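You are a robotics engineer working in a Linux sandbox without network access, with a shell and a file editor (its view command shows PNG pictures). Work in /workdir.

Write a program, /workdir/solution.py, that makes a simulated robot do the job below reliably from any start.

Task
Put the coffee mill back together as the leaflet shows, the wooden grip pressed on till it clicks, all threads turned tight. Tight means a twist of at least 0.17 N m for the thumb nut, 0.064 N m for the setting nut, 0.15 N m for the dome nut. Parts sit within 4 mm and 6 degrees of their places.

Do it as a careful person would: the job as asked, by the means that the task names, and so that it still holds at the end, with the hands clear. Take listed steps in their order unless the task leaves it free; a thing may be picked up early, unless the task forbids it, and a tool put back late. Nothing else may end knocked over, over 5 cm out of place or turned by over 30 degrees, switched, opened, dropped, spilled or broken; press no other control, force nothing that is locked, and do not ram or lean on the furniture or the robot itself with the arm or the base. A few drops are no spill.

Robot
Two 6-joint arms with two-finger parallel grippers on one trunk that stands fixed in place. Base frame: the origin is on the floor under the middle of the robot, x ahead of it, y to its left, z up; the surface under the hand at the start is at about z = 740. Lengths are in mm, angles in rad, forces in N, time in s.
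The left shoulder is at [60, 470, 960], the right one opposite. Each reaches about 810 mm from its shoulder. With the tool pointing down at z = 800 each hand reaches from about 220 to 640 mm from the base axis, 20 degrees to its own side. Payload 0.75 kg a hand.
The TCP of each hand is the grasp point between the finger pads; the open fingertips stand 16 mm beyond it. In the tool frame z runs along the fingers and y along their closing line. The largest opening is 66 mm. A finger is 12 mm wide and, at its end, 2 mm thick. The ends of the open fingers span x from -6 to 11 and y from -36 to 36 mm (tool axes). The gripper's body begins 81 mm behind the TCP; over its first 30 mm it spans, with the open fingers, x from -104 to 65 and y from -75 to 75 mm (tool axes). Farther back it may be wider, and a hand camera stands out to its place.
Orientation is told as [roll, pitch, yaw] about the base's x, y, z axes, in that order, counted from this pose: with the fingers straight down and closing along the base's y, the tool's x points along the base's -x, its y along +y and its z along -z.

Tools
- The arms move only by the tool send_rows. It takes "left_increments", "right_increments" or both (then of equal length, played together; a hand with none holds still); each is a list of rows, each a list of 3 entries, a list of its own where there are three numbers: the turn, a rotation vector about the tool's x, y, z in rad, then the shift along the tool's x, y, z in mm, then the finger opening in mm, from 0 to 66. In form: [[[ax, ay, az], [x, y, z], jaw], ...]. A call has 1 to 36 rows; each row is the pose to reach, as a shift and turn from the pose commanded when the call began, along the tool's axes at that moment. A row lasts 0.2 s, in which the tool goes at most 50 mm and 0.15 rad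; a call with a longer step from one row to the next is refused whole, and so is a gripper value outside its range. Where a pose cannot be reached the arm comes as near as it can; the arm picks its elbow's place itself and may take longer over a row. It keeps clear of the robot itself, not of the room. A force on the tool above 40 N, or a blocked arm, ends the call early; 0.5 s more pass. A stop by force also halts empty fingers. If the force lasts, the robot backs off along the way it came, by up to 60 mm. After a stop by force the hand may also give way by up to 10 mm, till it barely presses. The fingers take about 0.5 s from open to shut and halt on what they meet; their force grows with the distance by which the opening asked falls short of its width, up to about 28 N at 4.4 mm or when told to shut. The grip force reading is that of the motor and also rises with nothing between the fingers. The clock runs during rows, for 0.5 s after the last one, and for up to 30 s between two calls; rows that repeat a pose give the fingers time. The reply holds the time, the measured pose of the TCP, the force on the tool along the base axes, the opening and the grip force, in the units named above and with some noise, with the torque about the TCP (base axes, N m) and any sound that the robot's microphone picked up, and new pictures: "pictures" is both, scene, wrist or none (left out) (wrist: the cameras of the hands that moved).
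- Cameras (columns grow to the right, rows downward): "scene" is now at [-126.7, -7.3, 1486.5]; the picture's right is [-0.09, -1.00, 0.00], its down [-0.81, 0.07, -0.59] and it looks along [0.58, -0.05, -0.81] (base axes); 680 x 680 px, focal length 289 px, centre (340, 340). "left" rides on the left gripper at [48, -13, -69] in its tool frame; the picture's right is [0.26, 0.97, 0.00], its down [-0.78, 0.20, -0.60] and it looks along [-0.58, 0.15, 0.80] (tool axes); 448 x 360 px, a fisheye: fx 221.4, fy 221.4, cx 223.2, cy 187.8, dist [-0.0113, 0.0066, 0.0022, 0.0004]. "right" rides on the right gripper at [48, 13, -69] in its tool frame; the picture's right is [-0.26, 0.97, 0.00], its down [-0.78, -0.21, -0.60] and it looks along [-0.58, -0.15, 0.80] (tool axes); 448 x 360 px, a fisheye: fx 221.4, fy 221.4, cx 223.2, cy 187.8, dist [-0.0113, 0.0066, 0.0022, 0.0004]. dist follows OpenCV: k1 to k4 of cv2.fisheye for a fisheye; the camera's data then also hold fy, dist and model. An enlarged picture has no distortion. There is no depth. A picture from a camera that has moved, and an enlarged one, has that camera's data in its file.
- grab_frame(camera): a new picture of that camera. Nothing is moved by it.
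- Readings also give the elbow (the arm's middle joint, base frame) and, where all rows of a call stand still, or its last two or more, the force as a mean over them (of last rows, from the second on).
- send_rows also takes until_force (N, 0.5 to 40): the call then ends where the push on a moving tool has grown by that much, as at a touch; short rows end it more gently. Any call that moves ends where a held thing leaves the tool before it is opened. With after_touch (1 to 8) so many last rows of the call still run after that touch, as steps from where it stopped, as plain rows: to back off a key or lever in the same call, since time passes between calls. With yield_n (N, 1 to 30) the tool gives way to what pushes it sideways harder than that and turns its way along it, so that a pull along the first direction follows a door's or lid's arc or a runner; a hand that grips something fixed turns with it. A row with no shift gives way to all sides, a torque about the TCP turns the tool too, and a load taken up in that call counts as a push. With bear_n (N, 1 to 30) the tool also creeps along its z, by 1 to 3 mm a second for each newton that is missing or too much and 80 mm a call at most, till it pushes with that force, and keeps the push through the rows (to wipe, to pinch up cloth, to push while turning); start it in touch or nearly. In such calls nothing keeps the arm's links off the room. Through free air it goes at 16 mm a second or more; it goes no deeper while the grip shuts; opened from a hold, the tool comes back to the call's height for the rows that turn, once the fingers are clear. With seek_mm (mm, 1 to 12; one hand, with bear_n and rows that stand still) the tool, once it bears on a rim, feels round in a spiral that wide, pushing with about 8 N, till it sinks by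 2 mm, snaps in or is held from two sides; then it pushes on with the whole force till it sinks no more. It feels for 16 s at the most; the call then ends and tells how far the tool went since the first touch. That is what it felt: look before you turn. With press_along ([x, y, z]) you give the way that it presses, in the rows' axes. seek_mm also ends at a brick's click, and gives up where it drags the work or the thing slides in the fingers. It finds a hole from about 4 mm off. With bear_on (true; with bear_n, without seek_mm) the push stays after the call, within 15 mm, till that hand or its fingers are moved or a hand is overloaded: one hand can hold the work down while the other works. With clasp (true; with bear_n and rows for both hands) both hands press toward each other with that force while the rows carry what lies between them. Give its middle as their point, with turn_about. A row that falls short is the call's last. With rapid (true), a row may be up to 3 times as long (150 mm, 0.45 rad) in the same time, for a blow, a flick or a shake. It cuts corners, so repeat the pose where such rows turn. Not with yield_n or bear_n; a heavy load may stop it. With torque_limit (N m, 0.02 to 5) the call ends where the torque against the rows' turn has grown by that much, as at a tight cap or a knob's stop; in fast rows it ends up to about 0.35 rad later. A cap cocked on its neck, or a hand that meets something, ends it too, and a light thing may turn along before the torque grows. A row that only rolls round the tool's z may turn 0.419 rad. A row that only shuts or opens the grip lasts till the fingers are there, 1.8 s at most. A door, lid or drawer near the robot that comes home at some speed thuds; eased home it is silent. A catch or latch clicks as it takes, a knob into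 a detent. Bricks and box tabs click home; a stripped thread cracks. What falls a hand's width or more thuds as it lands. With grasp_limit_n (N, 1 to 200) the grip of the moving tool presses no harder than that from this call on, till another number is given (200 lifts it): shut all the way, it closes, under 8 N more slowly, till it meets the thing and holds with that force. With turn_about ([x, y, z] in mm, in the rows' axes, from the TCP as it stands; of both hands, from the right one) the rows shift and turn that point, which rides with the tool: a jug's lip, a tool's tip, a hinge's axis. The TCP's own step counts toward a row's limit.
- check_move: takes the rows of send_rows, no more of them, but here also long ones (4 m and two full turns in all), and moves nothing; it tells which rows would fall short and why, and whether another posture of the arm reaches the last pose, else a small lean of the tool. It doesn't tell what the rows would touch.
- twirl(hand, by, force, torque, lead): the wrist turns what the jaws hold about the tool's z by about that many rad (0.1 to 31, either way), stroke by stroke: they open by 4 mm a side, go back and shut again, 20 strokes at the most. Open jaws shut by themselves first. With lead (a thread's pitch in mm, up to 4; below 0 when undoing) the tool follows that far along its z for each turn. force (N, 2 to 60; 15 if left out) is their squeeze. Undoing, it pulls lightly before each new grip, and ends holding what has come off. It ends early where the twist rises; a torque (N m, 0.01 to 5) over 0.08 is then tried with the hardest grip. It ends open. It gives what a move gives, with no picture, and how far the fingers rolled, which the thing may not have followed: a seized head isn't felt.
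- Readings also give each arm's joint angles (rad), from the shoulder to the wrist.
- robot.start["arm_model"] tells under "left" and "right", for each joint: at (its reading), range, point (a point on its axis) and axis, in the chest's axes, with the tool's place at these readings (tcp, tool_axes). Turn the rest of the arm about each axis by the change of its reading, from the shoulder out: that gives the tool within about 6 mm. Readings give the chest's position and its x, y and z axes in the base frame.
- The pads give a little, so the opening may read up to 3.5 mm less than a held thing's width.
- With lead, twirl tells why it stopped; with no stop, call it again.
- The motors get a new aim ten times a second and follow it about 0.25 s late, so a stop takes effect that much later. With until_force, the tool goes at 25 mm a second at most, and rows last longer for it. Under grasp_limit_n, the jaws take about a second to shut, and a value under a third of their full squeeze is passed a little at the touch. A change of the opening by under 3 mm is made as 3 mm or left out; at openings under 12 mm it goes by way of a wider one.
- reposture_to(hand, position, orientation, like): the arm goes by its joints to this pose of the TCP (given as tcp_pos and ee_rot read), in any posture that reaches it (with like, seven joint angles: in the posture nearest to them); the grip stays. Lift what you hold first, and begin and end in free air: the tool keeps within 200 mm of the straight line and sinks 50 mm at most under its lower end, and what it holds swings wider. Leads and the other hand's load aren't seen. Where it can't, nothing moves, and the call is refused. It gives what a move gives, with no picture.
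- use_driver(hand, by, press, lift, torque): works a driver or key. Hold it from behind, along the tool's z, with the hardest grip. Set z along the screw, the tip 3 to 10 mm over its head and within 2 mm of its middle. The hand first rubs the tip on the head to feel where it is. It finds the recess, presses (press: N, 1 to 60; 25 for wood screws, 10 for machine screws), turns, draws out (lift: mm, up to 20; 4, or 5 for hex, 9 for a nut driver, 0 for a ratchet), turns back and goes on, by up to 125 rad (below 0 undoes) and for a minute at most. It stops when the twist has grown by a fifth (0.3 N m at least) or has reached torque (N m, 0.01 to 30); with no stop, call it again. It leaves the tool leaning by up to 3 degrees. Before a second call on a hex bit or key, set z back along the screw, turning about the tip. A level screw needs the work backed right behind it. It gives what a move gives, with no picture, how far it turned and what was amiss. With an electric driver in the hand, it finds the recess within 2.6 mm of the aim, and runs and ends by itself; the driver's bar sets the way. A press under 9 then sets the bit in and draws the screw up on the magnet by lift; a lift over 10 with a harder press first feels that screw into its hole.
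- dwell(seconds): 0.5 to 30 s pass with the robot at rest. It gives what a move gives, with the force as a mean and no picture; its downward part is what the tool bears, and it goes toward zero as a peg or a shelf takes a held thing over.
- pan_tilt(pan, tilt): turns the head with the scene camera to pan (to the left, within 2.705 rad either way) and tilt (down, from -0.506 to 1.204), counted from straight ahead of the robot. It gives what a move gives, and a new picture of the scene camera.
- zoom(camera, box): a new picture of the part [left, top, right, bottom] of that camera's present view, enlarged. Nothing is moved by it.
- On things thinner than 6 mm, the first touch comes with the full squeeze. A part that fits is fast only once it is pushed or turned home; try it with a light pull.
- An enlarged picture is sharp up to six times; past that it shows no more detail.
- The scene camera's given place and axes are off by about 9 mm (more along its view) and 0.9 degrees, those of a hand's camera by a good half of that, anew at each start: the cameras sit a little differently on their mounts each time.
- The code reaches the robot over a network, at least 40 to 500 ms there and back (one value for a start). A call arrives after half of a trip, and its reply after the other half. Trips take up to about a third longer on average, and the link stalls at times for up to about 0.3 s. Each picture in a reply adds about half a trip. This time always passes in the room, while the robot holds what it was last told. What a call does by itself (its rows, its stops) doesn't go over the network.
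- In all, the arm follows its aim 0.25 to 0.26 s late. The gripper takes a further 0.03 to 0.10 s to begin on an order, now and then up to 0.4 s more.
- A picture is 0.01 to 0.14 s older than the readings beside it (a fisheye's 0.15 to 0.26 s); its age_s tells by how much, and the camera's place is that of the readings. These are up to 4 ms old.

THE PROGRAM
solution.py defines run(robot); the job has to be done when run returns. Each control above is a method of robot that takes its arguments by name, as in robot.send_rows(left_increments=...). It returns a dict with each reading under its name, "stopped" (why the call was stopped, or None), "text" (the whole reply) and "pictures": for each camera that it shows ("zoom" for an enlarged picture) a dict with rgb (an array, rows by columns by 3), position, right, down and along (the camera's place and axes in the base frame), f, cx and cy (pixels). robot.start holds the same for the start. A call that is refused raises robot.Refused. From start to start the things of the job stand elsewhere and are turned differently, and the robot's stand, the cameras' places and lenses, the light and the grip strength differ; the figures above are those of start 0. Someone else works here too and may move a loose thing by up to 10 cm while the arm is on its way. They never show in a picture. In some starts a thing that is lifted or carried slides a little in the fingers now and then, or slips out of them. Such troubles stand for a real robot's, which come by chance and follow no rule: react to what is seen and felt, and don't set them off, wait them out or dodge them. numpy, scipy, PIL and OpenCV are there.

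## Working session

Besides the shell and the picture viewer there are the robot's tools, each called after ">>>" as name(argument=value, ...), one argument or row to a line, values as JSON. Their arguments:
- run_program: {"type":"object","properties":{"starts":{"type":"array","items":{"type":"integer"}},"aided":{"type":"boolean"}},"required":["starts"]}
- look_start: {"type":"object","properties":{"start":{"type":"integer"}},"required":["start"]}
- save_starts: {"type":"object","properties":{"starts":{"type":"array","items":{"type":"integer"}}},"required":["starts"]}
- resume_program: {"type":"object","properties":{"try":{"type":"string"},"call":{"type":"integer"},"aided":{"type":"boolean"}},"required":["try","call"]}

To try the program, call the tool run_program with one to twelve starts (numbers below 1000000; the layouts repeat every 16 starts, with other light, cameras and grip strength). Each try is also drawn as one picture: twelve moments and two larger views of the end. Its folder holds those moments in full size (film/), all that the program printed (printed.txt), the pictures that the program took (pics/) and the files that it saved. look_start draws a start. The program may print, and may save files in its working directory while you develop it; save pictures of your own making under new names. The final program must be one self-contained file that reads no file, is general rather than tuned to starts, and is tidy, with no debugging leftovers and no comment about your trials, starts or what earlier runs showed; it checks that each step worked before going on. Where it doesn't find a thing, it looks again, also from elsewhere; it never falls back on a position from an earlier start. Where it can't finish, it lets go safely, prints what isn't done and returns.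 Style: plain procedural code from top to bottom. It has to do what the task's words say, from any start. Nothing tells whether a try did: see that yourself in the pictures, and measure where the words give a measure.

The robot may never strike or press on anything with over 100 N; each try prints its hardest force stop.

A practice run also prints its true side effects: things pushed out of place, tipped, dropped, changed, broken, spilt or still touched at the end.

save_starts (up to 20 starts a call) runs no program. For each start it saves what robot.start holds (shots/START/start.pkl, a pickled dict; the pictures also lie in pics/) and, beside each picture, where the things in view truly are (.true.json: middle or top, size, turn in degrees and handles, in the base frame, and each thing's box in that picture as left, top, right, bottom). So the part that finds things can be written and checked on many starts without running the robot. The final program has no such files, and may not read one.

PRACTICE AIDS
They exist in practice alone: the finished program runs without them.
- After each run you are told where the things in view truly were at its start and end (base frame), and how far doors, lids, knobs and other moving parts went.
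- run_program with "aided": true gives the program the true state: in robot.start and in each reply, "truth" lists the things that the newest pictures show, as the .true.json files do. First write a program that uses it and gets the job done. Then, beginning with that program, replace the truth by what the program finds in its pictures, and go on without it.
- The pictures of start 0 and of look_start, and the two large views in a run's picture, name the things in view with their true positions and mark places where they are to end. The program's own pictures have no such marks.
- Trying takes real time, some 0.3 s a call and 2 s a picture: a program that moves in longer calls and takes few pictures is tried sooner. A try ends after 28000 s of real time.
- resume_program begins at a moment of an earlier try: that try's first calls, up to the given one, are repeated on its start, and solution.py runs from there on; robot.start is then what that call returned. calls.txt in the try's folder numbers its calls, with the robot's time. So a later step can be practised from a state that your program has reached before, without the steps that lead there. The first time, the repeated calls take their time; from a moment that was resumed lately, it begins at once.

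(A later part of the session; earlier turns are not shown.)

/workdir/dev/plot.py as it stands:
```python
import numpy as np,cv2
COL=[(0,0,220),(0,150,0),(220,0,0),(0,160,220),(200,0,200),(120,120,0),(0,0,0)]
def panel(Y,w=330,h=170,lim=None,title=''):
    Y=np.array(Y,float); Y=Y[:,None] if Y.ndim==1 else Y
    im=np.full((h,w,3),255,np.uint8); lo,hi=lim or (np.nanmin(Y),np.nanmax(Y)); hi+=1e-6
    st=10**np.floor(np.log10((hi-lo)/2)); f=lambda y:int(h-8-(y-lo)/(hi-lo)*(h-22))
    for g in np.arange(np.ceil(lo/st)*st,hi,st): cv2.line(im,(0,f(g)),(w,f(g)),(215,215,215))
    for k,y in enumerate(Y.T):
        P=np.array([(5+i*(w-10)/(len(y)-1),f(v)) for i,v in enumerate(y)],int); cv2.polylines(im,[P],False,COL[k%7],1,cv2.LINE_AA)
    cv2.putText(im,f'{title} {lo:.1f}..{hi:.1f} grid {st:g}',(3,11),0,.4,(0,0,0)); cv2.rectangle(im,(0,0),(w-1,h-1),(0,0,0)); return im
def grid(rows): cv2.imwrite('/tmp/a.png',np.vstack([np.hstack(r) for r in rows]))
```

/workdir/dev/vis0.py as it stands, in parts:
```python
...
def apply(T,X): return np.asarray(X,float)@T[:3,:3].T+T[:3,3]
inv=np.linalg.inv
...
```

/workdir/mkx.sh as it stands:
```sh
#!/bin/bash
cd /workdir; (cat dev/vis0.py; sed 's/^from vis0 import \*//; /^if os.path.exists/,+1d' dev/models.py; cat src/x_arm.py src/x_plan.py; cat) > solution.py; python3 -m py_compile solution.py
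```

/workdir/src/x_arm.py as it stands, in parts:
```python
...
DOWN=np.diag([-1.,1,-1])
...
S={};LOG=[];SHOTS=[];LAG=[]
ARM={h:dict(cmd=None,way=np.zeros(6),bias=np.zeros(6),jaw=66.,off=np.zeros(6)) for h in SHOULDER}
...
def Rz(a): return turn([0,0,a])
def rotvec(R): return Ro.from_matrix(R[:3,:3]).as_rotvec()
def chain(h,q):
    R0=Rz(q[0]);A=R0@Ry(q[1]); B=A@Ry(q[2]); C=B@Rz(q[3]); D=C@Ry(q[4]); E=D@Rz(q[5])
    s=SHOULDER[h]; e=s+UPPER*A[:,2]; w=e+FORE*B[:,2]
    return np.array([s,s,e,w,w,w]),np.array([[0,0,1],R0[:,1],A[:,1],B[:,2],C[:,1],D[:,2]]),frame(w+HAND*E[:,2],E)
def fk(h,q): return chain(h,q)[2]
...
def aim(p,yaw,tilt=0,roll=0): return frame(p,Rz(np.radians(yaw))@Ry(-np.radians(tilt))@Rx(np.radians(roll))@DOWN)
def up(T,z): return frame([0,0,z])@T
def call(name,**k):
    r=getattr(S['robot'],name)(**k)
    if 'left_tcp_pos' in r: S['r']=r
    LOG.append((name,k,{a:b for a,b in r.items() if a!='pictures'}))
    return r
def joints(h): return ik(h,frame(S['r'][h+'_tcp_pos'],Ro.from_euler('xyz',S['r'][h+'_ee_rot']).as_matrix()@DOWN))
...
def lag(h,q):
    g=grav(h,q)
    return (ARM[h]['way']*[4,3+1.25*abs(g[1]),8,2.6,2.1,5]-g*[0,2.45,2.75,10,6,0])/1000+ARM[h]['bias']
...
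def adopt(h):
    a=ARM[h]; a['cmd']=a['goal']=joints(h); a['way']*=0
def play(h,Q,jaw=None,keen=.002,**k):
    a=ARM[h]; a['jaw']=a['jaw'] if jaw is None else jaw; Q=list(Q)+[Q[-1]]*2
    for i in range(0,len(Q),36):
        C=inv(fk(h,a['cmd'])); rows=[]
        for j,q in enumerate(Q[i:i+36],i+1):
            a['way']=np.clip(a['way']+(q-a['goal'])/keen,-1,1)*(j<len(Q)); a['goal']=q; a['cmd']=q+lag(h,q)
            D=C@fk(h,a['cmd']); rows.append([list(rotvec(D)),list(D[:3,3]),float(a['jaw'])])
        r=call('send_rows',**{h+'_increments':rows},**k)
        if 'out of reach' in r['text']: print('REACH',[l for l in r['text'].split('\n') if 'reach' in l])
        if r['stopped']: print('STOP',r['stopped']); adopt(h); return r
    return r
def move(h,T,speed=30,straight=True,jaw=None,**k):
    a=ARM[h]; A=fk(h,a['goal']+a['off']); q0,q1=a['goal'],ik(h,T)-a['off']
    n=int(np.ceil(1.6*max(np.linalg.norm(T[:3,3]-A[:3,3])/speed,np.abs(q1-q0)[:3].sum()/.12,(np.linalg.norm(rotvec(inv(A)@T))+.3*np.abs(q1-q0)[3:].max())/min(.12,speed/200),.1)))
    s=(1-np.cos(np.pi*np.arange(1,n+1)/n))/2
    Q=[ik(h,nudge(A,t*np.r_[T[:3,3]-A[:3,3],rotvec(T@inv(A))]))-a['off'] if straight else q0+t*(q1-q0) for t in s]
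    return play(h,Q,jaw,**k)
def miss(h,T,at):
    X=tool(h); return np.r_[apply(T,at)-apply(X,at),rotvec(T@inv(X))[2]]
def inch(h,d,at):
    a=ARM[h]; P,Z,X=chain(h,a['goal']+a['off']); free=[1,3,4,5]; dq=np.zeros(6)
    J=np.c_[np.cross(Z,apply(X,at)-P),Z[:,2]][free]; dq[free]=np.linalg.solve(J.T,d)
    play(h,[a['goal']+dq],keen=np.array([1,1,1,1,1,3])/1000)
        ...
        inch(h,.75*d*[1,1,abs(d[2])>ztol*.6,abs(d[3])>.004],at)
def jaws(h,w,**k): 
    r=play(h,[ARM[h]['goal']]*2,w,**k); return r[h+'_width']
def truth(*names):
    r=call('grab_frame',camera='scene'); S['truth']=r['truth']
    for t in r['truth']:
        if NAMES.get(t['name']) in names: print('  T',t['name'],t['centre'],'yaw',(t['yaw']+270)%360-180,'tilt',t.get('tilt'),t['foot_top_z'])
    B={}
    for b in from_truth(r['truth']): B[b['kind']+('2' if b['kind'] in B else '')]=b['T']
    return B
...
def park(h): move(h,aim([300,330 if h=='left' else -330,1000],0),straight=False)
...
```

>>> run_program(
  starts=[9],
  aided=true,
)

```text
start 9: the program crashed; ended at 127 s after 68 calls; force stops 0; side effects: none; picture: runs/019_start9/film.png
truly, at the start (base frame, mm): mill case middle [648.0, -47.0, 812.0], turned -96.0 degrees; grounds tray middle [482.0, 36.0, 757.0], turned -108.0 degrees; top board middle [643.0, 123.0, 754.0], turned -80.0 degrees; burr ring middle [573.0, -170.0, 752.0], turned -111.0 degrees; burr spindle middle [566.0, -247.0, 797.0], turned -126.0 degrees; red hopper middle [679.0, -197.0, 756.0], turned -91.0 degrees; iron bridge middle [411.0, -118.0, 753.0], turned -78.0 degrees; white spacer middle [441.0, 122.0, 746.0], turned -88.0 degrees; mill crank middle [358.0, -128.0, 761.0], turned -78.0 degrees; brass collar middle [517.0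, -272.0, 744.0], turned -97.0 degrees; thumb nut middle [371.0, 39.0, 746.0], turned -59.0 degrees; thumb nut middle [438.0, 173.0, 746.0], turned -93.0 degrees; setting nut middle [540.0, 234.0, 745.0], turned -55.0 degrees; dome nut middle [446.0, -229.0, 749.0], turned -98.0 degrees; wooden grip middle [543.0, -333.0, 759.0], turned -68.0 degrees; red wound bobbin middle [390.0, -810.0, 746.0], turned -90.0 degrees
truly, at the end (base frame, mm): mill case middle [648.0, -47.0, 812.0], turned -96.0 degrees; grounds tray middle [482.0, 36.0, 757.0], turned -108.0 degrees; top board middle [643.0, 123.0, 754.0], turned -80.0 degrees; burr ring middle [573.0, -170.0, 752.0], turned -111.0 degrees; red hopper middle [679.0, -197.0, 756.0], turned -91.0 degrees; iron bridge middle [411.0, -118.0, 753.0], turned -78.0 degrees; white spacer middle [441.0, 122.0, 746.0], turned -88.0 degrees; mill crank middle [358.0, -128.0, 761.0], turned -78.0 degrees; brass collar middle [517.0, -272.0, 744.0], turned -97.0 degrees; thumb nut middle [371.0, 39.0, 746.0], turned -59.0 degrees; thumb nut middle [438.0, 173.0, 746.0], turned -93.0 degrees; setting nut middle [540.0, 234.0, 745.0], turned -55.0 degrees; dome nut middle [446.0, -229.0, 749.0], turned -98.0 degrees; wooden grip middle [543.0, -333.0, 759.0], turned -68.0 degrees; bridge rest middle [385.0, -123.0, 745.0], turned -78.0 degrees; blue xylophone bar middle [445.0, 440.0, 745.0], turned -92.0 degrees
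     [-0.21  0.35 -2.69 -0.01]
     [ 0.14  0.8   2.79 -0.01]
     [-0.44 -0.91  1.56  0.04]
     [0.66 1.47 1.08 0.01]
     [ 0.27 -0.93 -2.74  0.02]
     [-0.62  0.38 -0.38 -0.01]
     [-0.56 -2.25 -0.76  0.02]
     [-0.39  0.11  1.3  -0.03]
     [ 0.66  0.39 -0.24 -0.04]
[-0.21  0.35 -2.69] (8, array([-0.66, -0.39,  0.24,  0.04])) peck[0.2  0.41 0.21][-0.26 -0.66 -5.29][ 0.7   0.55 -8.3 ] rest [ 0.91  0.96 -7.89]
     [-1.06  1.41 -0.8   0.  ]
     [-0.44 -0.04  0.33  0.11]
     [ 1.12 -0.27 -0.13  0.1 ]
     [-1.23 -2.23  0.6   0.03]
     [-0.14  0.78 -0.44  0.11]
     [ 0.79 -0.29 -0.72  0.11]
     [-0.25 -0.27  2.01  0.13]
     [ 0.6   0.97 -1.46  0.1 ]
     [-0.58 -0.27 -1.25  0.01]
[-1.06  1.41 -0.8 ] (8, array([ 0.58,  0.27,  1.25, -0.01])) peck[ 0.27  0.12 -3.35][-0.6  -1.24 -4.76][ 0.45  0.18 -5.75] rest [ 0.57  0.79 -5.06]
     [-2.23 -0.33 -0.9   0.29]
     [0.32 1.59 0.74 0.11]
     [ 0.15 -1.44 -0.43 -0.17]
     [ 0.41  1.05 -0.78 -0.24]
     [ 0.16 -0.9   0.09  0.28]
     [0.08 0.13 0.01 0.17]
     [-0.38 -0.88  0.03  0.18]
     [-0.5  -1.11  0.42  0.13]
     [ 0.83  1.5   0.33 -0.13]
[-2.23 -0.33 -0.9 ] (8, array([-0.83, -1.5 , -0.33,  0.13])) peck[-0.12 -2.04  0.03][-0.08 -0.45 -2.32][ -0.44  -1.59 -10.43] rest [-0.21 -0.76 -9.33]
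[-1.52 -0.31 -0.26] (8, array([-0.62, -0.12,  0.3 , -0.03])) peck[ 0.28  0.67 -0.59][-0.37  0.64 -5.27][-0.3  -0.63 -6.01] rest [-0.4  -0.43 -5.72]
[0.5  0.16 0.44] (1, array([-0.08,  0.05,  0.06,  0.16])) peck[ 1.19  1.21 -2.37][-0.44 -0.83 -4.24][-0.43  0.01 -4.61] rest [-0.11  0.33 -4.3 ]
Traceback (most recent call last):
  File "solution.py", line 280, in run
    try: main()
         ~~~~^^
  File "solution.py", line 405, in main
    T=aim([rng.uniform(240,320),rng.uniform(-50,50),rng.uniform(900,950)],rng.uniform(0,90),rng.choice([0,0,24])); move(h,up(T,30),straight=False); move(h,T,8)
                                                                                                                   ~~~~^^^^^^^^^^^^^^^^^^^^^^^^^^^
  File "solution.py", line 235, in move
    a=ARM[h]; A=fk(h,a['goal']+a['off']); q0,q1=a['goal'],ik(h,T)-a['off']
                                                          ~~~~~~~^~~~~~~~~
TypeError: unsupported operand type(s) for -: 'NoneType' and 'float'
```

```bash
cd /workdir && ./mkx.sh <<'E'
def raw(h,q,n=1,ramp=False):
    a=ARM[h]; C=inv(fk(h,a['cmd'])); q0=a['cmd']; a['cmd']=q; rows=[]
    for i in range(n):
        D=C@fk(h,q0+(q-q0)*((i+1)/n if ramp else 1)); rows.append([list(rotvec(D)),list(D[:3,3]),float(a['jaw'])])
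    call('send_rows',**{h+'_increments':rows})
    SHOTS.append((S['tag'],q,joints(h)))
def main():
    h='right'; park('left'); park('right'); T=aim([280,0,950],40); move(h,up(T,30),straight=False); move(h,T,5); rng=np.random.default_rng(0)
    y=[t for t in truth().values()][0][1,3]; n=S['n']=1 if S['robot'].start['right_tcp_pos'][0]*10%2<.5 else 4
    c=ARM[h]['cmd'].copy()
    for n in(1,4):
      for j,amp in((3,.004),(4,.004),(1,.014),(0,.008)):
        S['tag']=(j,n); e=np.eye(6)[j]
        for u in [.25,.5,.75,1,1,.5,0,-.25,-.5,-.75,-1,-1,0,1,0,-1,0,.5,-.5,.5,-.5,1.5,0,-1.5,0]: raw(h,c+e*amp*u,n,True)
E
cat > dev/fine3.py <<'E'
from models import *
exec(open('../src/x_arm.py').read())
from plot import *
import sys
D=pickle.load(open('../runs/020_start9/data.pkl','rb'))[0]
rows=[]
for j in(3,4,1,0):
  r=[]
  for n in(1,4):
    L=[d for d in D if d[0]==(j,n)]; R=Rz(L[0][2][0])
    C=np.array([fk('right',d[1])[:3,3] for d in L])@R; Q=np.array([fk('right',d[2])[:3,3] for d in L])@R
    k={3:1,4:0,1:2,0:1}[j]
    r.append(panel(np.c_[Q-Q.mean(0),(C-C[-1])[:,k]],620,220,title=f'q{j+1} rows {n}: rad(r) tan(g) z(b) cmd(o)'))
  rows.append(r)
grid(rows)
E
```

```text
(no output)
```

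>>> run_program(
  starts=[9],
  aided=true,
)

```text
start 9: the program ran to its end; ended at 249 s after 207 calls; force stops 0; side effects: none; picture: runs/020_start9/film.png
truly, at the start (base frame, mm): mill case middle [648.0, -47.0, 812.0], turned -96.0 degrees; grounds tray middle [482.0, 36.0, 757.0], turned -108.0 degrees; top board middle [643.0, 123.0, 754.0], turned -80.0 degrees; burr ring middle [573.0, -170.0, 752.0], turned -111.0 degrees; burr spindle middle [566.0, -247.0, 797.0], turned -126.0 degrees; red hopper middle [679.0, -197.0, 756.0], turned -91.0 degrees; iron bridge middle [411.0, -118.0, 753.0], turned -78.0 degrees; white spacer middle [441.0, 122.0, 746.0], turned -88.0 degrees; mill crank middle [358.0, -128.0, 761.0], turned -78.0 degrees; brass collar middle [517.0, -272.0, 744.0], turned -97.0 degrees; thumb nut middle [371.0, 39.0, 746.0], turned -59.0 degrees; thumb nut middle [438.0, 173.0, 746.0], turned -93.0 degrees; setting nut middle [540.0, 234.0, 745.0], turned -55.0 degrees; dome nut middle [446.0, -229.0, 749.0], turned -98.0 degrees; wooden grip middle [543.0, -333.0, 759.0], turned -68.0 degrees; red wound bobbin middle [390.0, -810.0, 746.0], turned -90.0 degrees
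truly, at the end (base frame, mm): mill case middle [648.0, -47.0, 812.0], turned -96.0 degrees; grounds tray middle [482.0, 36.0, 757.0], turned -108.0 degrees; top board middle [643.0, 123.0, 754.0], turned -80.0 degrees; burr ring middle [573.0, -170.0, 752.0], turned -111.0 degrees; burr spindle middle [566.0, -247.0, 797.0], turned -126.0 degrees; red hopper middle [679.0, -197.0, 756.0], turned -91.0 degrees; iron bridge middle [411.0, -118.0, 753.0], turned -78.0 degrees; white spacer middle [441.0, 122.0, 746.0], turned -88.0 degrees; mill crank middle [358.0, -128.0, 761.0], turned -78.0 degrees; brass collar middle [517.0, -272.0, 744.0], turned -97.0 degrees; thumb nut middle [371.0, 39.0, 746.0], turned -59.0 degrees; thumb nut middle [438.0, 173.0, 746.0], turned -93.0 degrees; setting nut middle [540.0, 234.0, 745.0], turned -55.0 degrees; dome nut middle [446.0, -229.0, 749.0], turned -98.0 degrees; wooden grip middle [543.0, -333.0, 759.0], turned -68.0 degrees; bridge rest middle [385.0, -123.0, 745.0], turned -78.0 degrees
```

```bash
cd /workdir/dev && python3 fine3.py
```

```text
(no output)
```

View /tmp/a.png

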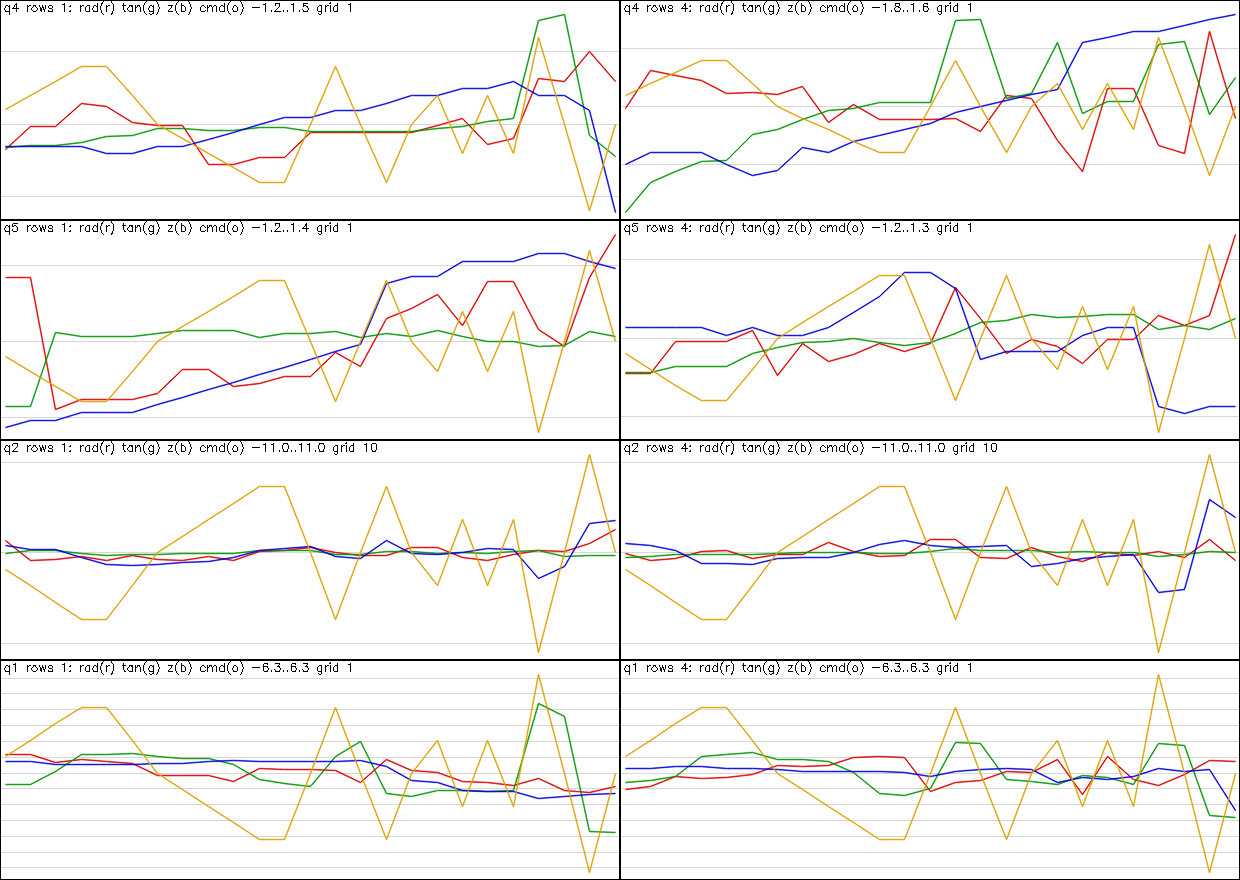

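```bash
cd /workdir
python3 - <<'E'
s=open('/workdir/src/x_arm.py').read()
a=s.index("def inch("); b=s.index("def jaws(")
s=s[:a]+'''def order(h,q,n=1):
    a=ARM[h]; D=inv(fk(h,a['cmd']))@fk(h,q); a['cmd']=q
    r=call('send_rows',**{h+'_increments':[[list(rotvec(D)),list(D[:3,3]),float(a['jaw'])]]*n})
    if r['stopped']: print('STOP',r['stopped']); adopt(h)
def inch(h,d,dz,at):
    a=ARM[h]; q=joints(h); P,Z,X=chain(h,q+a['off']); J=np.c_[np.cross(Z,apply(X,at)-P),Z].T
    e=np.linalg.solve(J[np.ix_([0,1,5],[0,4,5])],d[[0,1,3]])
    c=a['cmd']+np.linalg.solve(J,[0,0,dz,0,0,0]); c[4]+=S.get('g',.5)*e[1]
    c[0]=q[0]+e[0]*.6+.0058*np.clip(e[0]/.0012,-1,1); c[5]=q[5]+e[2]+.004*np.clip(e[2]/.01,-1,1)
    order(h,c)
def glide(h,T,z1,at=(0,0,10),step=.8,n=30):
    for i in range(n):
        d=miss(h,T,at); LAG.append(-d)
        if -d[2]<z1: break
        inch(h,d,-step,at)
    return -d
'''+s[b:]
s=s.replace("def play(h,Q,jaw=None,keen=.002,**k):","def play(h,Q,jaw=None,keen=.002,relax=True,**k):").replace("Q=list(Q)+[Q[-1]]*2","Q=list(Q)+[Q[-1]]*2*relax").replace("*(j<len(Q));","*(j<len(Q) or not relax);")
open('/workdir/src/x_arm.py','w').write(s)
E
./mkx.sh <<'E'
def main():
    np.set_printoptions(precision=1); rng=np.random.default_rng(1)
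    h='right'; park('left'); move(h,aim([280,0,1000],40),straight=False); at=(0,0,10)
    for i in range(14):
        T=aim([rng.uniform(240,300),rng.uniform(-40,10)-(200 if i>=10 else 0),rng.uniform(880,940)],rng.uniform(0,90),rng.choice([0,0,24])); move(h,up(T,30),straight=False); move(h,up(T,10),5,relax=False)
        LAG.clear(); glide(h,T,-2,step=(.8,1.3)[i%2]); E=np.array(LAG)[:,:3]@Rz(joints(h)[0]); print('r',E[:,0]); print('t',E[:,1])
        if i<2: print('z',E[:,2])
E
```

```text
(no output)
```

>>> run_program(
  starts=[9],
  aided=true,
)

```text
start 9: the program ran to its end; ended at 222 s after 185 calls; force stops 0; side effects: none; picture: runs/021_start9/film.png
truly, at the start (base frame, mm): mill case middle [648.0, -47.0, 812.0], turned -96.0 degrees; grounds tray middle [482.0, 36.0, 757.0], turned -108.0 degrees; top board middle [643.0, 123.0, 754.0], turned -80.0 degrees; burr ring middle [573.0, -170.0, 752.0], turned -111.0 degrees; burr spindle middle [566.0, -247.0, 797.0], turned -126.0 degrees; red hopper middle [679.0, -197.0, 756.0], turned -91.0 degrees; iron bridge middle [411.0, -118.0, 753.0], turned -78.0 degrees; white spacer middle [441.0, 122.0, 746.0], turned -88.0 degrees; mill crank middle [358.0, -128.0, 761.0], turned -78.0 degrees; brass collar middle [517.0, -272.0, 744.0], turned -97.0 degrees; thumb nut middle [371.0, 39.0, 746.0], turned -59.0 degrees; thumb nut middle [438.0, 173.0, 746.0], turned -93.0 degrees; setting nut middle [540.0, 234.0, 745.0], turned -55.0 degrees; dome nut middle [446.0, -229.0, 749.0], turned -98.0 degrees; wooden grip middle [543.0, -333.0, 759.0], turned -68.0 degrees; red wound bobbin middle [390.0, -810.0, 746.0], turned -90.0 degrees
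truly, at the end (base frame, mm): mill case middle [648.0, -47.0, 812.0], turned -96.0 degrees; grounds tray middle [482.0, 36.0, 757.0], turned -108.0 degrees; top board middle [643.0, 123.0, 754.0], turned -80.0 degrees; burr ring middle [573.0, -170.0, 752.0], turned -111.0 degrees; burr spindle middle [566.0, -247.0, 797.0], turned -126.0 degrees; red hopper middle [679.0, -197.0, 756.0], turned -91.0 degrees; iron bridge middle [411.0, -118.0, 753.0], turned -78.0 degrees; white spacer middle [441.0, 122.0, 746.0], turned -88.0 degrees; mill crank middle [358.0, -128.0, 761.0], turned -78.0 degrees; brass collar middle [517.0, -272.0, 744.0], turned -97.0 degrees; thumb nut middle [371.0, 39.0, 746.0], turned -59.0 degrees; thumb nut middle [438.0, 173.0, 746.0], turned -93.0 degrees; setting nut middle [540.0, 234.0, 745.0], turned -55.0 degrees; dome nut middle [446.0, -229.0, 749.0], turned -98.0 degrees; wooden grip middle [543.0, -333.0, 759.0], turned -68.0 degrees; bridge rest middle [385.0, -123.0, 745.0], turned -78.0 degrees
r [-0.2  0.5 -0.8 -1.4  0.4  0.4  0.5 -1.4 -0.1  0.3  0.8  0.7  1.1]
t [-1.1 -0.6 -1.  -0.3  0.7  0.5 -0.1 -0.2 -0.5 -0.5 -0.5  0.  -0.6]
z [ 9.7  7.9  6.2  4.8  4.5  4.4  3.6  1.   0.  -0.1 -0.2 -1.6 -2.1]
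r [ 2.4  1.1 -0.1 -1.4 -1.6 -0.1  0.  -1.3]
t [-1.  -1.  -1.3 -0.8 -0.7  0.2  0.5  0.6]
z [ 9.5  7.6  6.3  4.   3.6  0.5  0.4 -2.1]
r [ 0.7  0.6  0.4  0.3 -0.   0.1  0.1 -0.5 -0.2 -0.2 -0.  -0.6 -0.5 -0.  -0.2]
t [-1.4 -0.5 -0.1 -0.2 -0.2 -0.2 -0.2 -0.3 -0.2 -0.1 -0.1 -0.1 -0.2  0.2  0.2]
r [-0.3 -0.1  0.   1.3  0.4 -0.3 -0.8 -1.4  1.3 -0.1]
t [-2.3 -0.4  0.1  0.3  0.6  0.7  0.6  0.3 -0.3  0. ]
r [ 1.3 -1.  -1.1  0.7  0.9  1.4  0.7  0.  -0.5 -0.9  0.2 -0.8 -0.8 -1. ]
t [ 0.5  0.5  0.5  0.1  0.4  0.2  0.2  0.3  0.1  0.  -0.6 -0.7 -0.7 -0.3]
r [ 0.3  0.1  0.2  0.3  0.5 -0.7 -0.7 -1.1  1.4]
t [ 0.  -0.1 -0.1  0.2  0.1  0.1  0.1 -0.1 -0.4]
r [ 0.5  0.  -0.5 -0.7 -0.8 -1.   1.3  0.3  0.   0.1  0.1 -0.8 -1. ]
t [-1.8 -1.8 -1.7 -1.6 -1.5 -1.3 -1.2 -0.1  0.4  0.2 -0.2 -0.5 -0.1]
r [ 0.3  0.  -0.2 -0.7 -1.4 -1.3  0.5  0.8  0.2]
t [-0.3 -0.2 -0.3 -0.1 -1.  -1.1 -0.   0.  -0.9]
r [ 1.   0.7 -0.3 -0.2 -0.1 -1.5 -1.5 -1.  -1.   0.9  1.3  0.1  0.3  0.5  0.6]
t [-1.6 -1.6 -1.4 -1.4 -1.6 -1.3 -1.2 -0.9 -0.5 -0.6 -0.3 -0.3 -0.   0.   0.1]
r [ 0.8  0.3  0.1 -0.8 -0.8  0.3  0.1]
t [ 1.1  0.2 -0.6 -0.4 -0.4 -0.3 -0.4]
r [ 1.4  0.5  0.2 -0.2  0.1  0.   0.1 -0.4 -0.4  0.1  0.3  0.4  0.1 -0.6 -0.4 -0.3 -0.1]
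t [ 0.  -0.  -0.1  0.2  0.  -0.  -0.4 -0.4 -0.4 -0.2 -0.4 -0.2 -0.2 -0.1 -0.2 -0.1 -0.2]
r [ 0.7 -0.1  0.   0.3  1.1  1.1 -0.  -0.3  0.7  0. ]
t [-1.1 -0.9 -0.9 -0.9 -0.9 -0.7 -0.7 -0.4  0.1 -0.4]
r [ 0.5  0.7  0.4  0.1  0.6  0.5  0.2 -1.   0.2  0.5 -0.2 -0.5 -0.3 -0.   0.4 -0.3]
t [-2.  -0.3  0.3 -0.4 -0.5 -0.1  0.3  0.7  0.1 -0.2 -0.4 -0.3  0.9  0.9 -0.6 -0.1]
r [ 1.1  0.2 -0.1 -0.3 -0.1 -0.1 -0.4  0.6  1.2 -0.5]
t [-1.  -1.3 -1.  -0.9 -1.1 -1.1 -0.8 -1.1 -1.1 -1.3]
```

```bash
cd /workdir && ./mkx.sh <<'E'
import time
def raw(h,q):
    a=ARM[h]; a['cmd']=q; T=fk(h,q); like=np.insert(q-[0,.196,-.196,0,0,0],2,0)
    call('reposture_to',hand=h,position=list(T[:3,3]),orientation=list(Ro.from_matrix(T[:3,:3]@DOWN).as_euler('xyz')),like=list(like))
    SHOTS.append((S['tag'],q,joints(h),S['r'][h+'_joint angles']))
def main():
    h='right'; park('left'); park('right'); T=aim([280,0,950],40); move(h,up(T,30),straight=False); move(h,T,5)
    c=ARM[h]['cmd'].copy()
    for n in(1,4):
      for j,amp in((3,.004),(4,.004),(1,.014),(0,.008)):
        S['tag']=(j,n); e=np.eye(6)[j]
        for u in ([.25,.5,.75,1,1,.5,0,-.25,-.5,-.75,-1,-1,0,1,0,-1,0,.5,-.5,.5,-.5,1.5,0,-1.5,0] if n==1 else [.5,.75,1,1.25,1.5,1.75,2,2.25,2.5,1.5,1,.75,.5,.25,0,-.25,-.5,-.75,-1,0]): raw(h,c+e*amp*u)
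    print(S['r']['text'])
E
sed -i 's/020_start9/022_start9/' dev/fine3.py
```

```text
(no output)
```

>>> run_program(
  starts=[9],
  aided=true,
)

```text
start 9: the program ran to its end; ended at 172 s after 186 calls; force stops 0; side effects: none; picture: runs/022_start9/film.png
truly, at the start (base frame, mm): mill case middle [648.0, -47.0, 812.0], turned -96.0 degrees; grounds tray middle [482.0, 36.0, 757.0], turned -108.0 degrees; top board middle [643.0, 123.0, 754.0], turned -80.0 degrees; burr ring middle [573.0, -170.0, 752.0], turned -111.0 degrees; burr spindle middle [566.0, -247.0, 797.0], turned -126.0 degrees; red hopper middle [679.0, -197.0, 756.0], turned -91.0 degrees; iron bridge middle [411.0, -118.0, 753.0], turned -78.0 degrees; white spacer middle [441.0, 122.0, 746.0], turned -88.0 degrees; mill crank middle [358.0, -128.0, 761.0], turned -78.0 degrees; brass collar middle [517.0, -272.0, 744.0], turned -97.0 degrees; thumb nut middle [371.0, 39.0, 746.0], turned -59.0 degrees; thumb nut middle [438.0, 173.0, 746.0], turned -93.0 degrees; setting nut middle [540.0, 234.0, 745.0], turned -55.0 degrees; dome nut middle [446.0, -229.0, 749.0], turned -98.0 degrees; wooden grip middle [543.0, -333.0, 759.0], turned -68.0 degrees; red wound bobbin middle [390.0, -810.0, 746.0], turned -90.0 degrees
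truly, at the end (base frame, mm): mill case middle [648.0, -47.0, 812.0], turned -96.0 degrees; grounds tray middle [482.0, 36.0, 757.0], turned -108.0 degrees; top board middle [643.0, 123.0, 754.0], turned -80.0 degrees; burr ring middle [573.0, -170.0, 752.0], turned -111.0 degrees; burr spindle middle [566.0, -247.0, 797.0], turned -126.0 degrees; red hopper middle [679.0, -197.0, 756.0], turned -91.0 degrees; iron bridge middle [411.0, -118.0, 753.0], turned -78.0 degrees; white spacer middle [441.0, 122.0, 746.0], turned -88.0 degrees; mill crank middle [358.0, -128.0, 761.0], turned -78.0 degrees; brass collar middle [517.0, -272.0, 744.0], turned -97.0 degrees; thumb nut middle [371.0, 39.0, 746.0], turned -59.0 degrees; thumb nut middle [438.0, 173.0, 746.0], turned -93.0 degrees; setting nut middle [540.0, 234.0, 745.0], turned -55.0 degrees; dome nut middle [446.0, -229.0, 749.0], turned -98.0 degrees; wooden grip middle [543.0, -333.0, 759.0], turned -68.0 degrees; bridge rest middle [385.0, -123.0, 745.0], turned -78.0 degrees
t: 172.3
left_tcp_pos: [301.0, 329.9, 999.5]
left_ee_rot: [-0.005, -0.012, 0.04]
left_force: [-0.7, -0.1, 0.7]
left_moment: [0.02, 0.0, -0.01]
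left_width: 66.1
left_grip_force: 0.0
left_joint angles: [0.529, -0.25, 0.0, 2.042, -0.002, 1.335, 0.569]
left_elbow: [46.0, 478.0, 1265.0]
right_tcp_pos: [282.3, 0.3, 949.3]
right_ee_rot: [-0.054, -0.019, 0.745]
right_force: [0.9, 1.7, -0.6]
right_moment: [0.0, 0.04, 0.0]
right_width: 66.1
right_grip_force: 0.1
right_joint angles: [1.15, 0.614, 0.0, 1.03, -0.058, 1.501, 0.408]
right_elbow: [150.1, -268.0, 1171.0]
chest position: [-0.0, -0.1, 959.9]
chest axes: [[1.0, 0.0, 0.0], [0.0, 1.0, 0.0], [0.0, 0.0, 1.0]]
head pan, tilt: [-0.169, 0.867]
```

```bash
cd /workdir/dev && python3 fine3.py;  ls -la --time-style=full-iso ../runs/022_*/solution.py ../runs/022_*/data.pkl | awk '{print $7,$9}'
```

```text
16:25:43.701112281 ../runs/022_start9/data.pkl
16:23:59.629981413 ../runs/022_start9/solution.py
```

View /tmp/a.png

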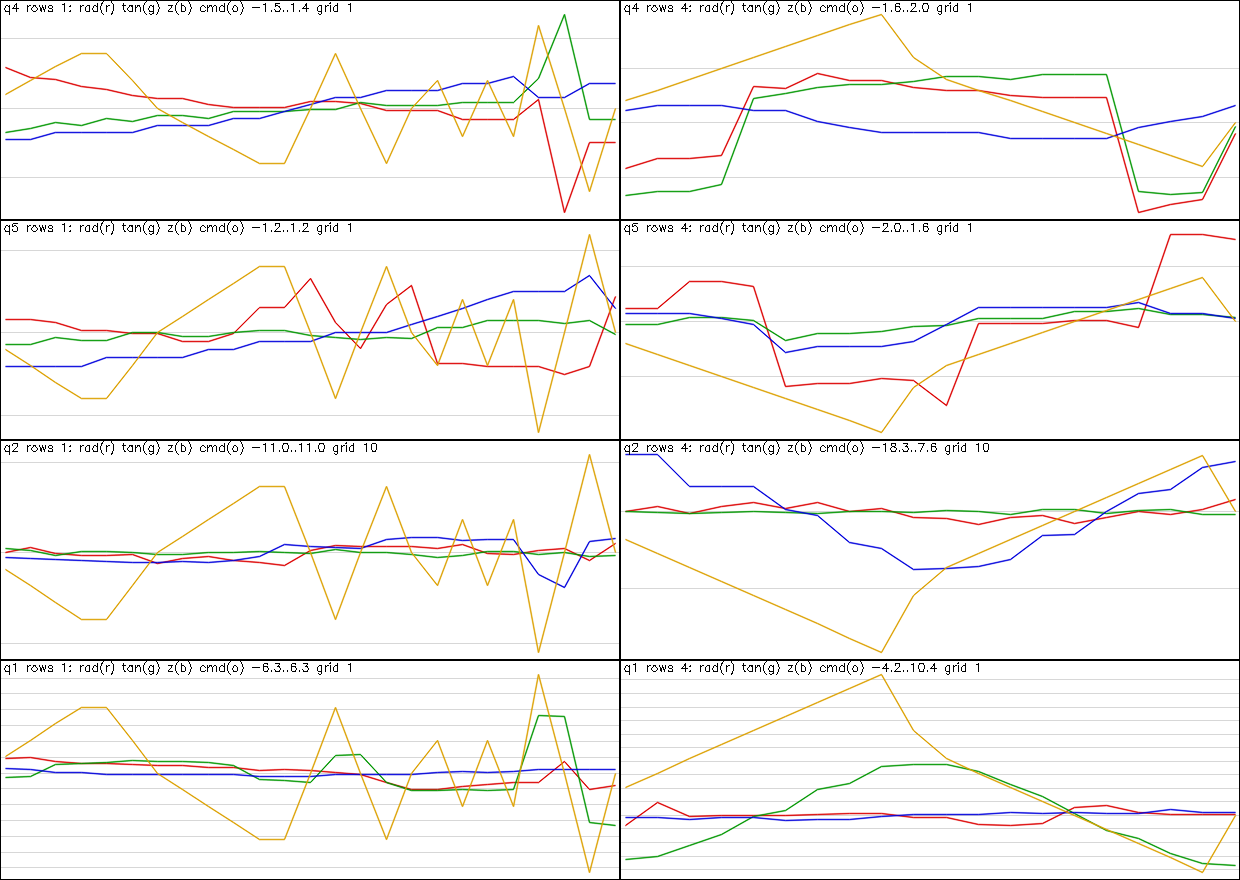

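```bash
cd /workdir && python3 - <<'E'
s=open('/workdir/src/x_arm.py').read()
a=s.index("def order("); b=s.index("def jaws(")
s=s[:a]+'''BENT=np.array([0,.196,-.196,0,0,0]); MIRROR={'left':np.array([-1,1,1,-1,1,-1]),'right':np.ones(6)}
def angles(h): return (np.delete(S['r'][h+'_joint angles'],2)+BENT)*MIRROR[h]
def order(h,q):
    a=ARM[h]; a['cmd']=q; T=fk(h,q)
    r=call('reposture_to',hand=h,position=list(T[:3,3]),orientation=list(Ro.from_matrix(T[:3,:3]@DOWN).as_euler('xyz')),like=list(np.insert(q*MIRROR[h]-BENT,2,0)))
    if r['stopped']: print('STOP',r['stopped']); adopt(h)
def inch(h,d,at,mode):
    a=ARM[h]; q=angles(h); P,Z,X=chain(h,q+a['off']); J=np.cross(Z,apply(X,at)-P).T; c=a['cmd'].copy(); a['way']*=0
    e=np.linalg.solve(J[:,:3],d[:3]*[1,1,0]); rad=d[:3]@Rz(q[0])[:,0]
    e[1]+=d[2]/J[2,1]
    u=np.clip(10*e,[-.0055,-.011,-.008],[.0055,.011,.008]); new=(q+lag(h,q))[:3]+u
    if mode==0: c[:3]=new
    if mode==1:
        c[0]=new[0]
        if abs(rad)>.3 or S['first']: c[1]=new[1]; c[2]=new[2]-u[2]; c[4]+=.5*rad/(J[:,4]@Rz(q[0])[:,0])
    S['first']=False
    order(h,c); call('dwell',seconds=1)
'''+s[b:]
open('/workdir/src/x_arm.py','w').write(s)
E
./mkx.sh <<'E'
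def main():
    np.set_printoptions(precision=1); rng=np.random.default_rng(1)
    h='right'; park('left'); move(h,aim([280,0,1000],40),straight=False); at=(0,0,10)
    for i in range(8):
        T=aim([rng.uniform(240,300),rng.uniform(-40,10),rng.uniform(880,940)],rng.uniform(0,90),rng.choice([0,0,24])); move(h,up(T,30),straight=False); move(h,up(T,5),5,relax=False)
        E=[]; S['first']=True
        for j in range(15): d=miss(h,T,at); E.append(-d[:3]); inch(h,d,at,i%2)
        E=np.array(E)@Rz(joints(h)[0]); print('r',E[:,0]); print('t',E[:,1]); print('z',E[:,2])
    print((angles(h)-joints(h))*1000,(angles('left')-joints('left'))*1000)
E
```

```text
(no output)
```

>>> run_program(
  starts=[9],
  aided=true,
)

```text
start 9: the program ran to its end; ended at 352 s after 261 calls; force stops 0; side effects: none; picture: runs/023_start9/film.png
truly, at the start (base frame, mm): mill case middle [648.0, -47.0, 812.0], turned -96.0 degrees; grounds tray middle [482.0, 36.0, 757.0], turned -108.0 degrees; top board middle [643.0, 123.0, 754.0], turned -80.0 degrees; burr ring middle [573.0, -170.0, 752.0], turned -111.0 degrees; burr spindle middle [566.0, -247.0, 797.0], turned -126.0 degrees; red hopper middle [679.0, -197.0, 756.0], turned -91.0 degrees; iron bridge middle [411.0, -118.0, 753.0], turned -78.0 degrees; white spacer middle [441.0, 122.0, 746.0], turned -88.0 degrees; mill crank middle [358.0, -128.0, 761.0], turned -78.0 degrees; brass collar middle [517.0, -272.0, 744.0], turned -97.0 degrees; thumb nut middle [371.0, 39.0, 746.0], turned -59.0 degrees; thumb nut middle [438.0, 173.0, 746.0], turned -93.0 degrees; setting nut middle [540.0, 234.0, 745.0], turned -55.0 degrees; dome nut middle [446.0, -229.0, 749.0], turned -98.0 degrees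; wooden grip middle [543.0, -333.0, 759.0], turned -68.0 degrees; red wound bobbin middle [390.0, -810.0, 746.0], turned -90.0 degrees
truly, at the end (base frame, mm): mill case middle [648.0, -47.0, 812.0], turned -96.0 degrees; grounds tray middle [482.0, 36.0, 757.0], turned -108.0 degrees; top board middle [643.0, 123.0, 754.0], turned -80.0 degrees; burr ring middle [573.0, -170.0, 752.0], turned -111.0 degrees; burr spindle middle [566.0, -247.0, 797.0], turned -126.0 degrees; red hopper middle [679.0, -197.0, 756.0], turned -91.0 degrees; iron bridge middle [411.0, -118.0, 753.0], turned -78.0 degrees; white spacer middle [441.0, 122.0, 746.0], turned -88.0 degrees; mill crank middle [358.0, -128.0, 761.0], turned -78.0 degrees; brass collar middle [517.0, -272.0, 744.0], turned -97.0 degrees; thumb nut middle [371.0, 39.0, 746.0], turned -59.0 degrees; thumb nut middle [438.0, 173.0, 746.0], turned -93.0 degrees; setting nut middle [540.0, 234.0, 745.0], turned -55.0 degrees; dome nut middle [446.0, -229.0, 749.0], turned -98.0 degrees; bridge rest middle [385.0, -123.0, 745.0], turned -78.0 degrees; blue xylophone bar middle [445.0, 440.0, 745.0], turned -92.0 degrees
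r [-0.1  3.5  1.1  2.   1.4  0.2 -1.5 -2.2 -1.9 -1.2  1.  -0.1  0.6  1.8  0.7]
t [-1.4 -1.6 -0.3  0.2  0.2  0.1 -0.1 -0.3  0.1  1.1  0.6  0.3 -0.5  0.6  0.4]
z [ 4.8  4.   4.1  3.6  2.   0.6 -1.2 -0.8 -0.5  0.2  0.4  0.4  1.1  0.5 -0.1]
r [ 0.8  1.2  0.4  0.5  0.7  0.9  1.4  1.4 -1.2 -0.2 -0.9 -0.7 -0.1  0.7  0.7]
t [-2.  -1.9 -1.1 -0.9 -0.9 -0.8 -0.6 -0.5 -0.4 -0.  -0.  -0.1  0.4 -0.2 -0.1]
z [6.2 5.5 5.2 5.3 4.8 4.8 4.5 4.4 4.2 4.2 3.7 3.7 3.2 3.  2.8]
r [ 0.7 -0.6  0.6  2.   0.8  0.4  0.2  0.3 -0.6 -1.4  0.5 -0.1 -0.9 -0.4 -0.1]
t [-1.7 -1.5 -1.3 -0.9 -0.8 -0.5 -0.3 -0.2 -0.2  0.2 -0.3 -0.2  0.1 -0.7 -0.5]
z [ 4.3  4.1  5.4  4.1  3.7  3.3  2.8  2.1 -0.  -0.   0.6 -0.9 -0.5  0.4  0.8]
r [ 1.   0.6  0.9  0.9  1.1  1.  -0.9 -1.2 -0.9  0.8  0.1  0.4  0.6  0.8  0.3]
t [-2.  -1.7 -1.4 -1.3 -1.1 -0.6 -0.6 -0.4 -0.3  0.6  0.4 -0.   0.7  0.9 -0.4]
z [ 5.2  4.1  3.3  3.2  3.1  2.8  1.6 -0.  -0.  -0.1  0.1  0.8  0.9  0.9  1. ]
r [ 0.9  0.2 -0.8 -0.5 -0.1 -0.3  1.1  1.8  1.5  1.2  0.4  1.2 -0.4  0.5  0.8]
t [ 0.5  0.5  0.1 -0.1 -0.3  0.6  0.2  0.3  0.2 -0.2  0.1  0.1 -0.3  1.2  1.2]
z [ 4.7  4.   3.3  1.8  2.2  1.1  2.   1.5  1.5  1.5  1.4 -0.2  0.2  0.9  0.7]
r [ 0.8 -0.2  0.1  0.5  0.8  0.9  0.8  1.2  0.4 -0.2 -0.2 -0.2  0.1  0.3  0.3]
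t [ 0.9  0.3  0.2 -0.  -0.1 -0.   0.1  0.   0.5  0.1 -0.  -0.  -0.  -0.   0. ]
z [3.2 2.5 2.6 2.6 2.5 2.6 2.6 2.5 2.3 2.2 2.1 2.1 2.1 2.1 2. ]
r [-0.2  0.3  0.1 -0.3  0.5 -0.4  0.4  0.8  0.7 -0.2  0.6  1.  -0.6  0.5  1.1]
t [-1.2 -1.4 -0.8 -0.5  0.   0.3 -0.1  0.2 -0.  -0.  -0.3  0.4 -0.  -0.6 -0.1]
z [6.  5.7 5.3 5.  5.1 4.  4.7 4.2 3.8 2.7 3.4 2.8 1.8 2.4 2. ]
r [ 2.1  0.   0.3  0.5  0.8  1.1  1.1  1.5 -0.6  0.6  0.1  0.2  0.2  0.4 -0.8]
t [ 0.6  0.3  0.1  0.2  0.1 -0.1  0.   0.1 -0.4 -0.2 -0.   0.   0.1  0.1  0.4]
z [4.6 3.6 3.8 3.8 3.4 3.4 3.2 3.  1.1 1.  1.3 1.3 1.5 1.5 1.2]
[ 0.3  1.1 -1.4 -0.3  2.8 -0.6] [-0.2 -0.8 -1.  -0.2  0.6  1. ]
```

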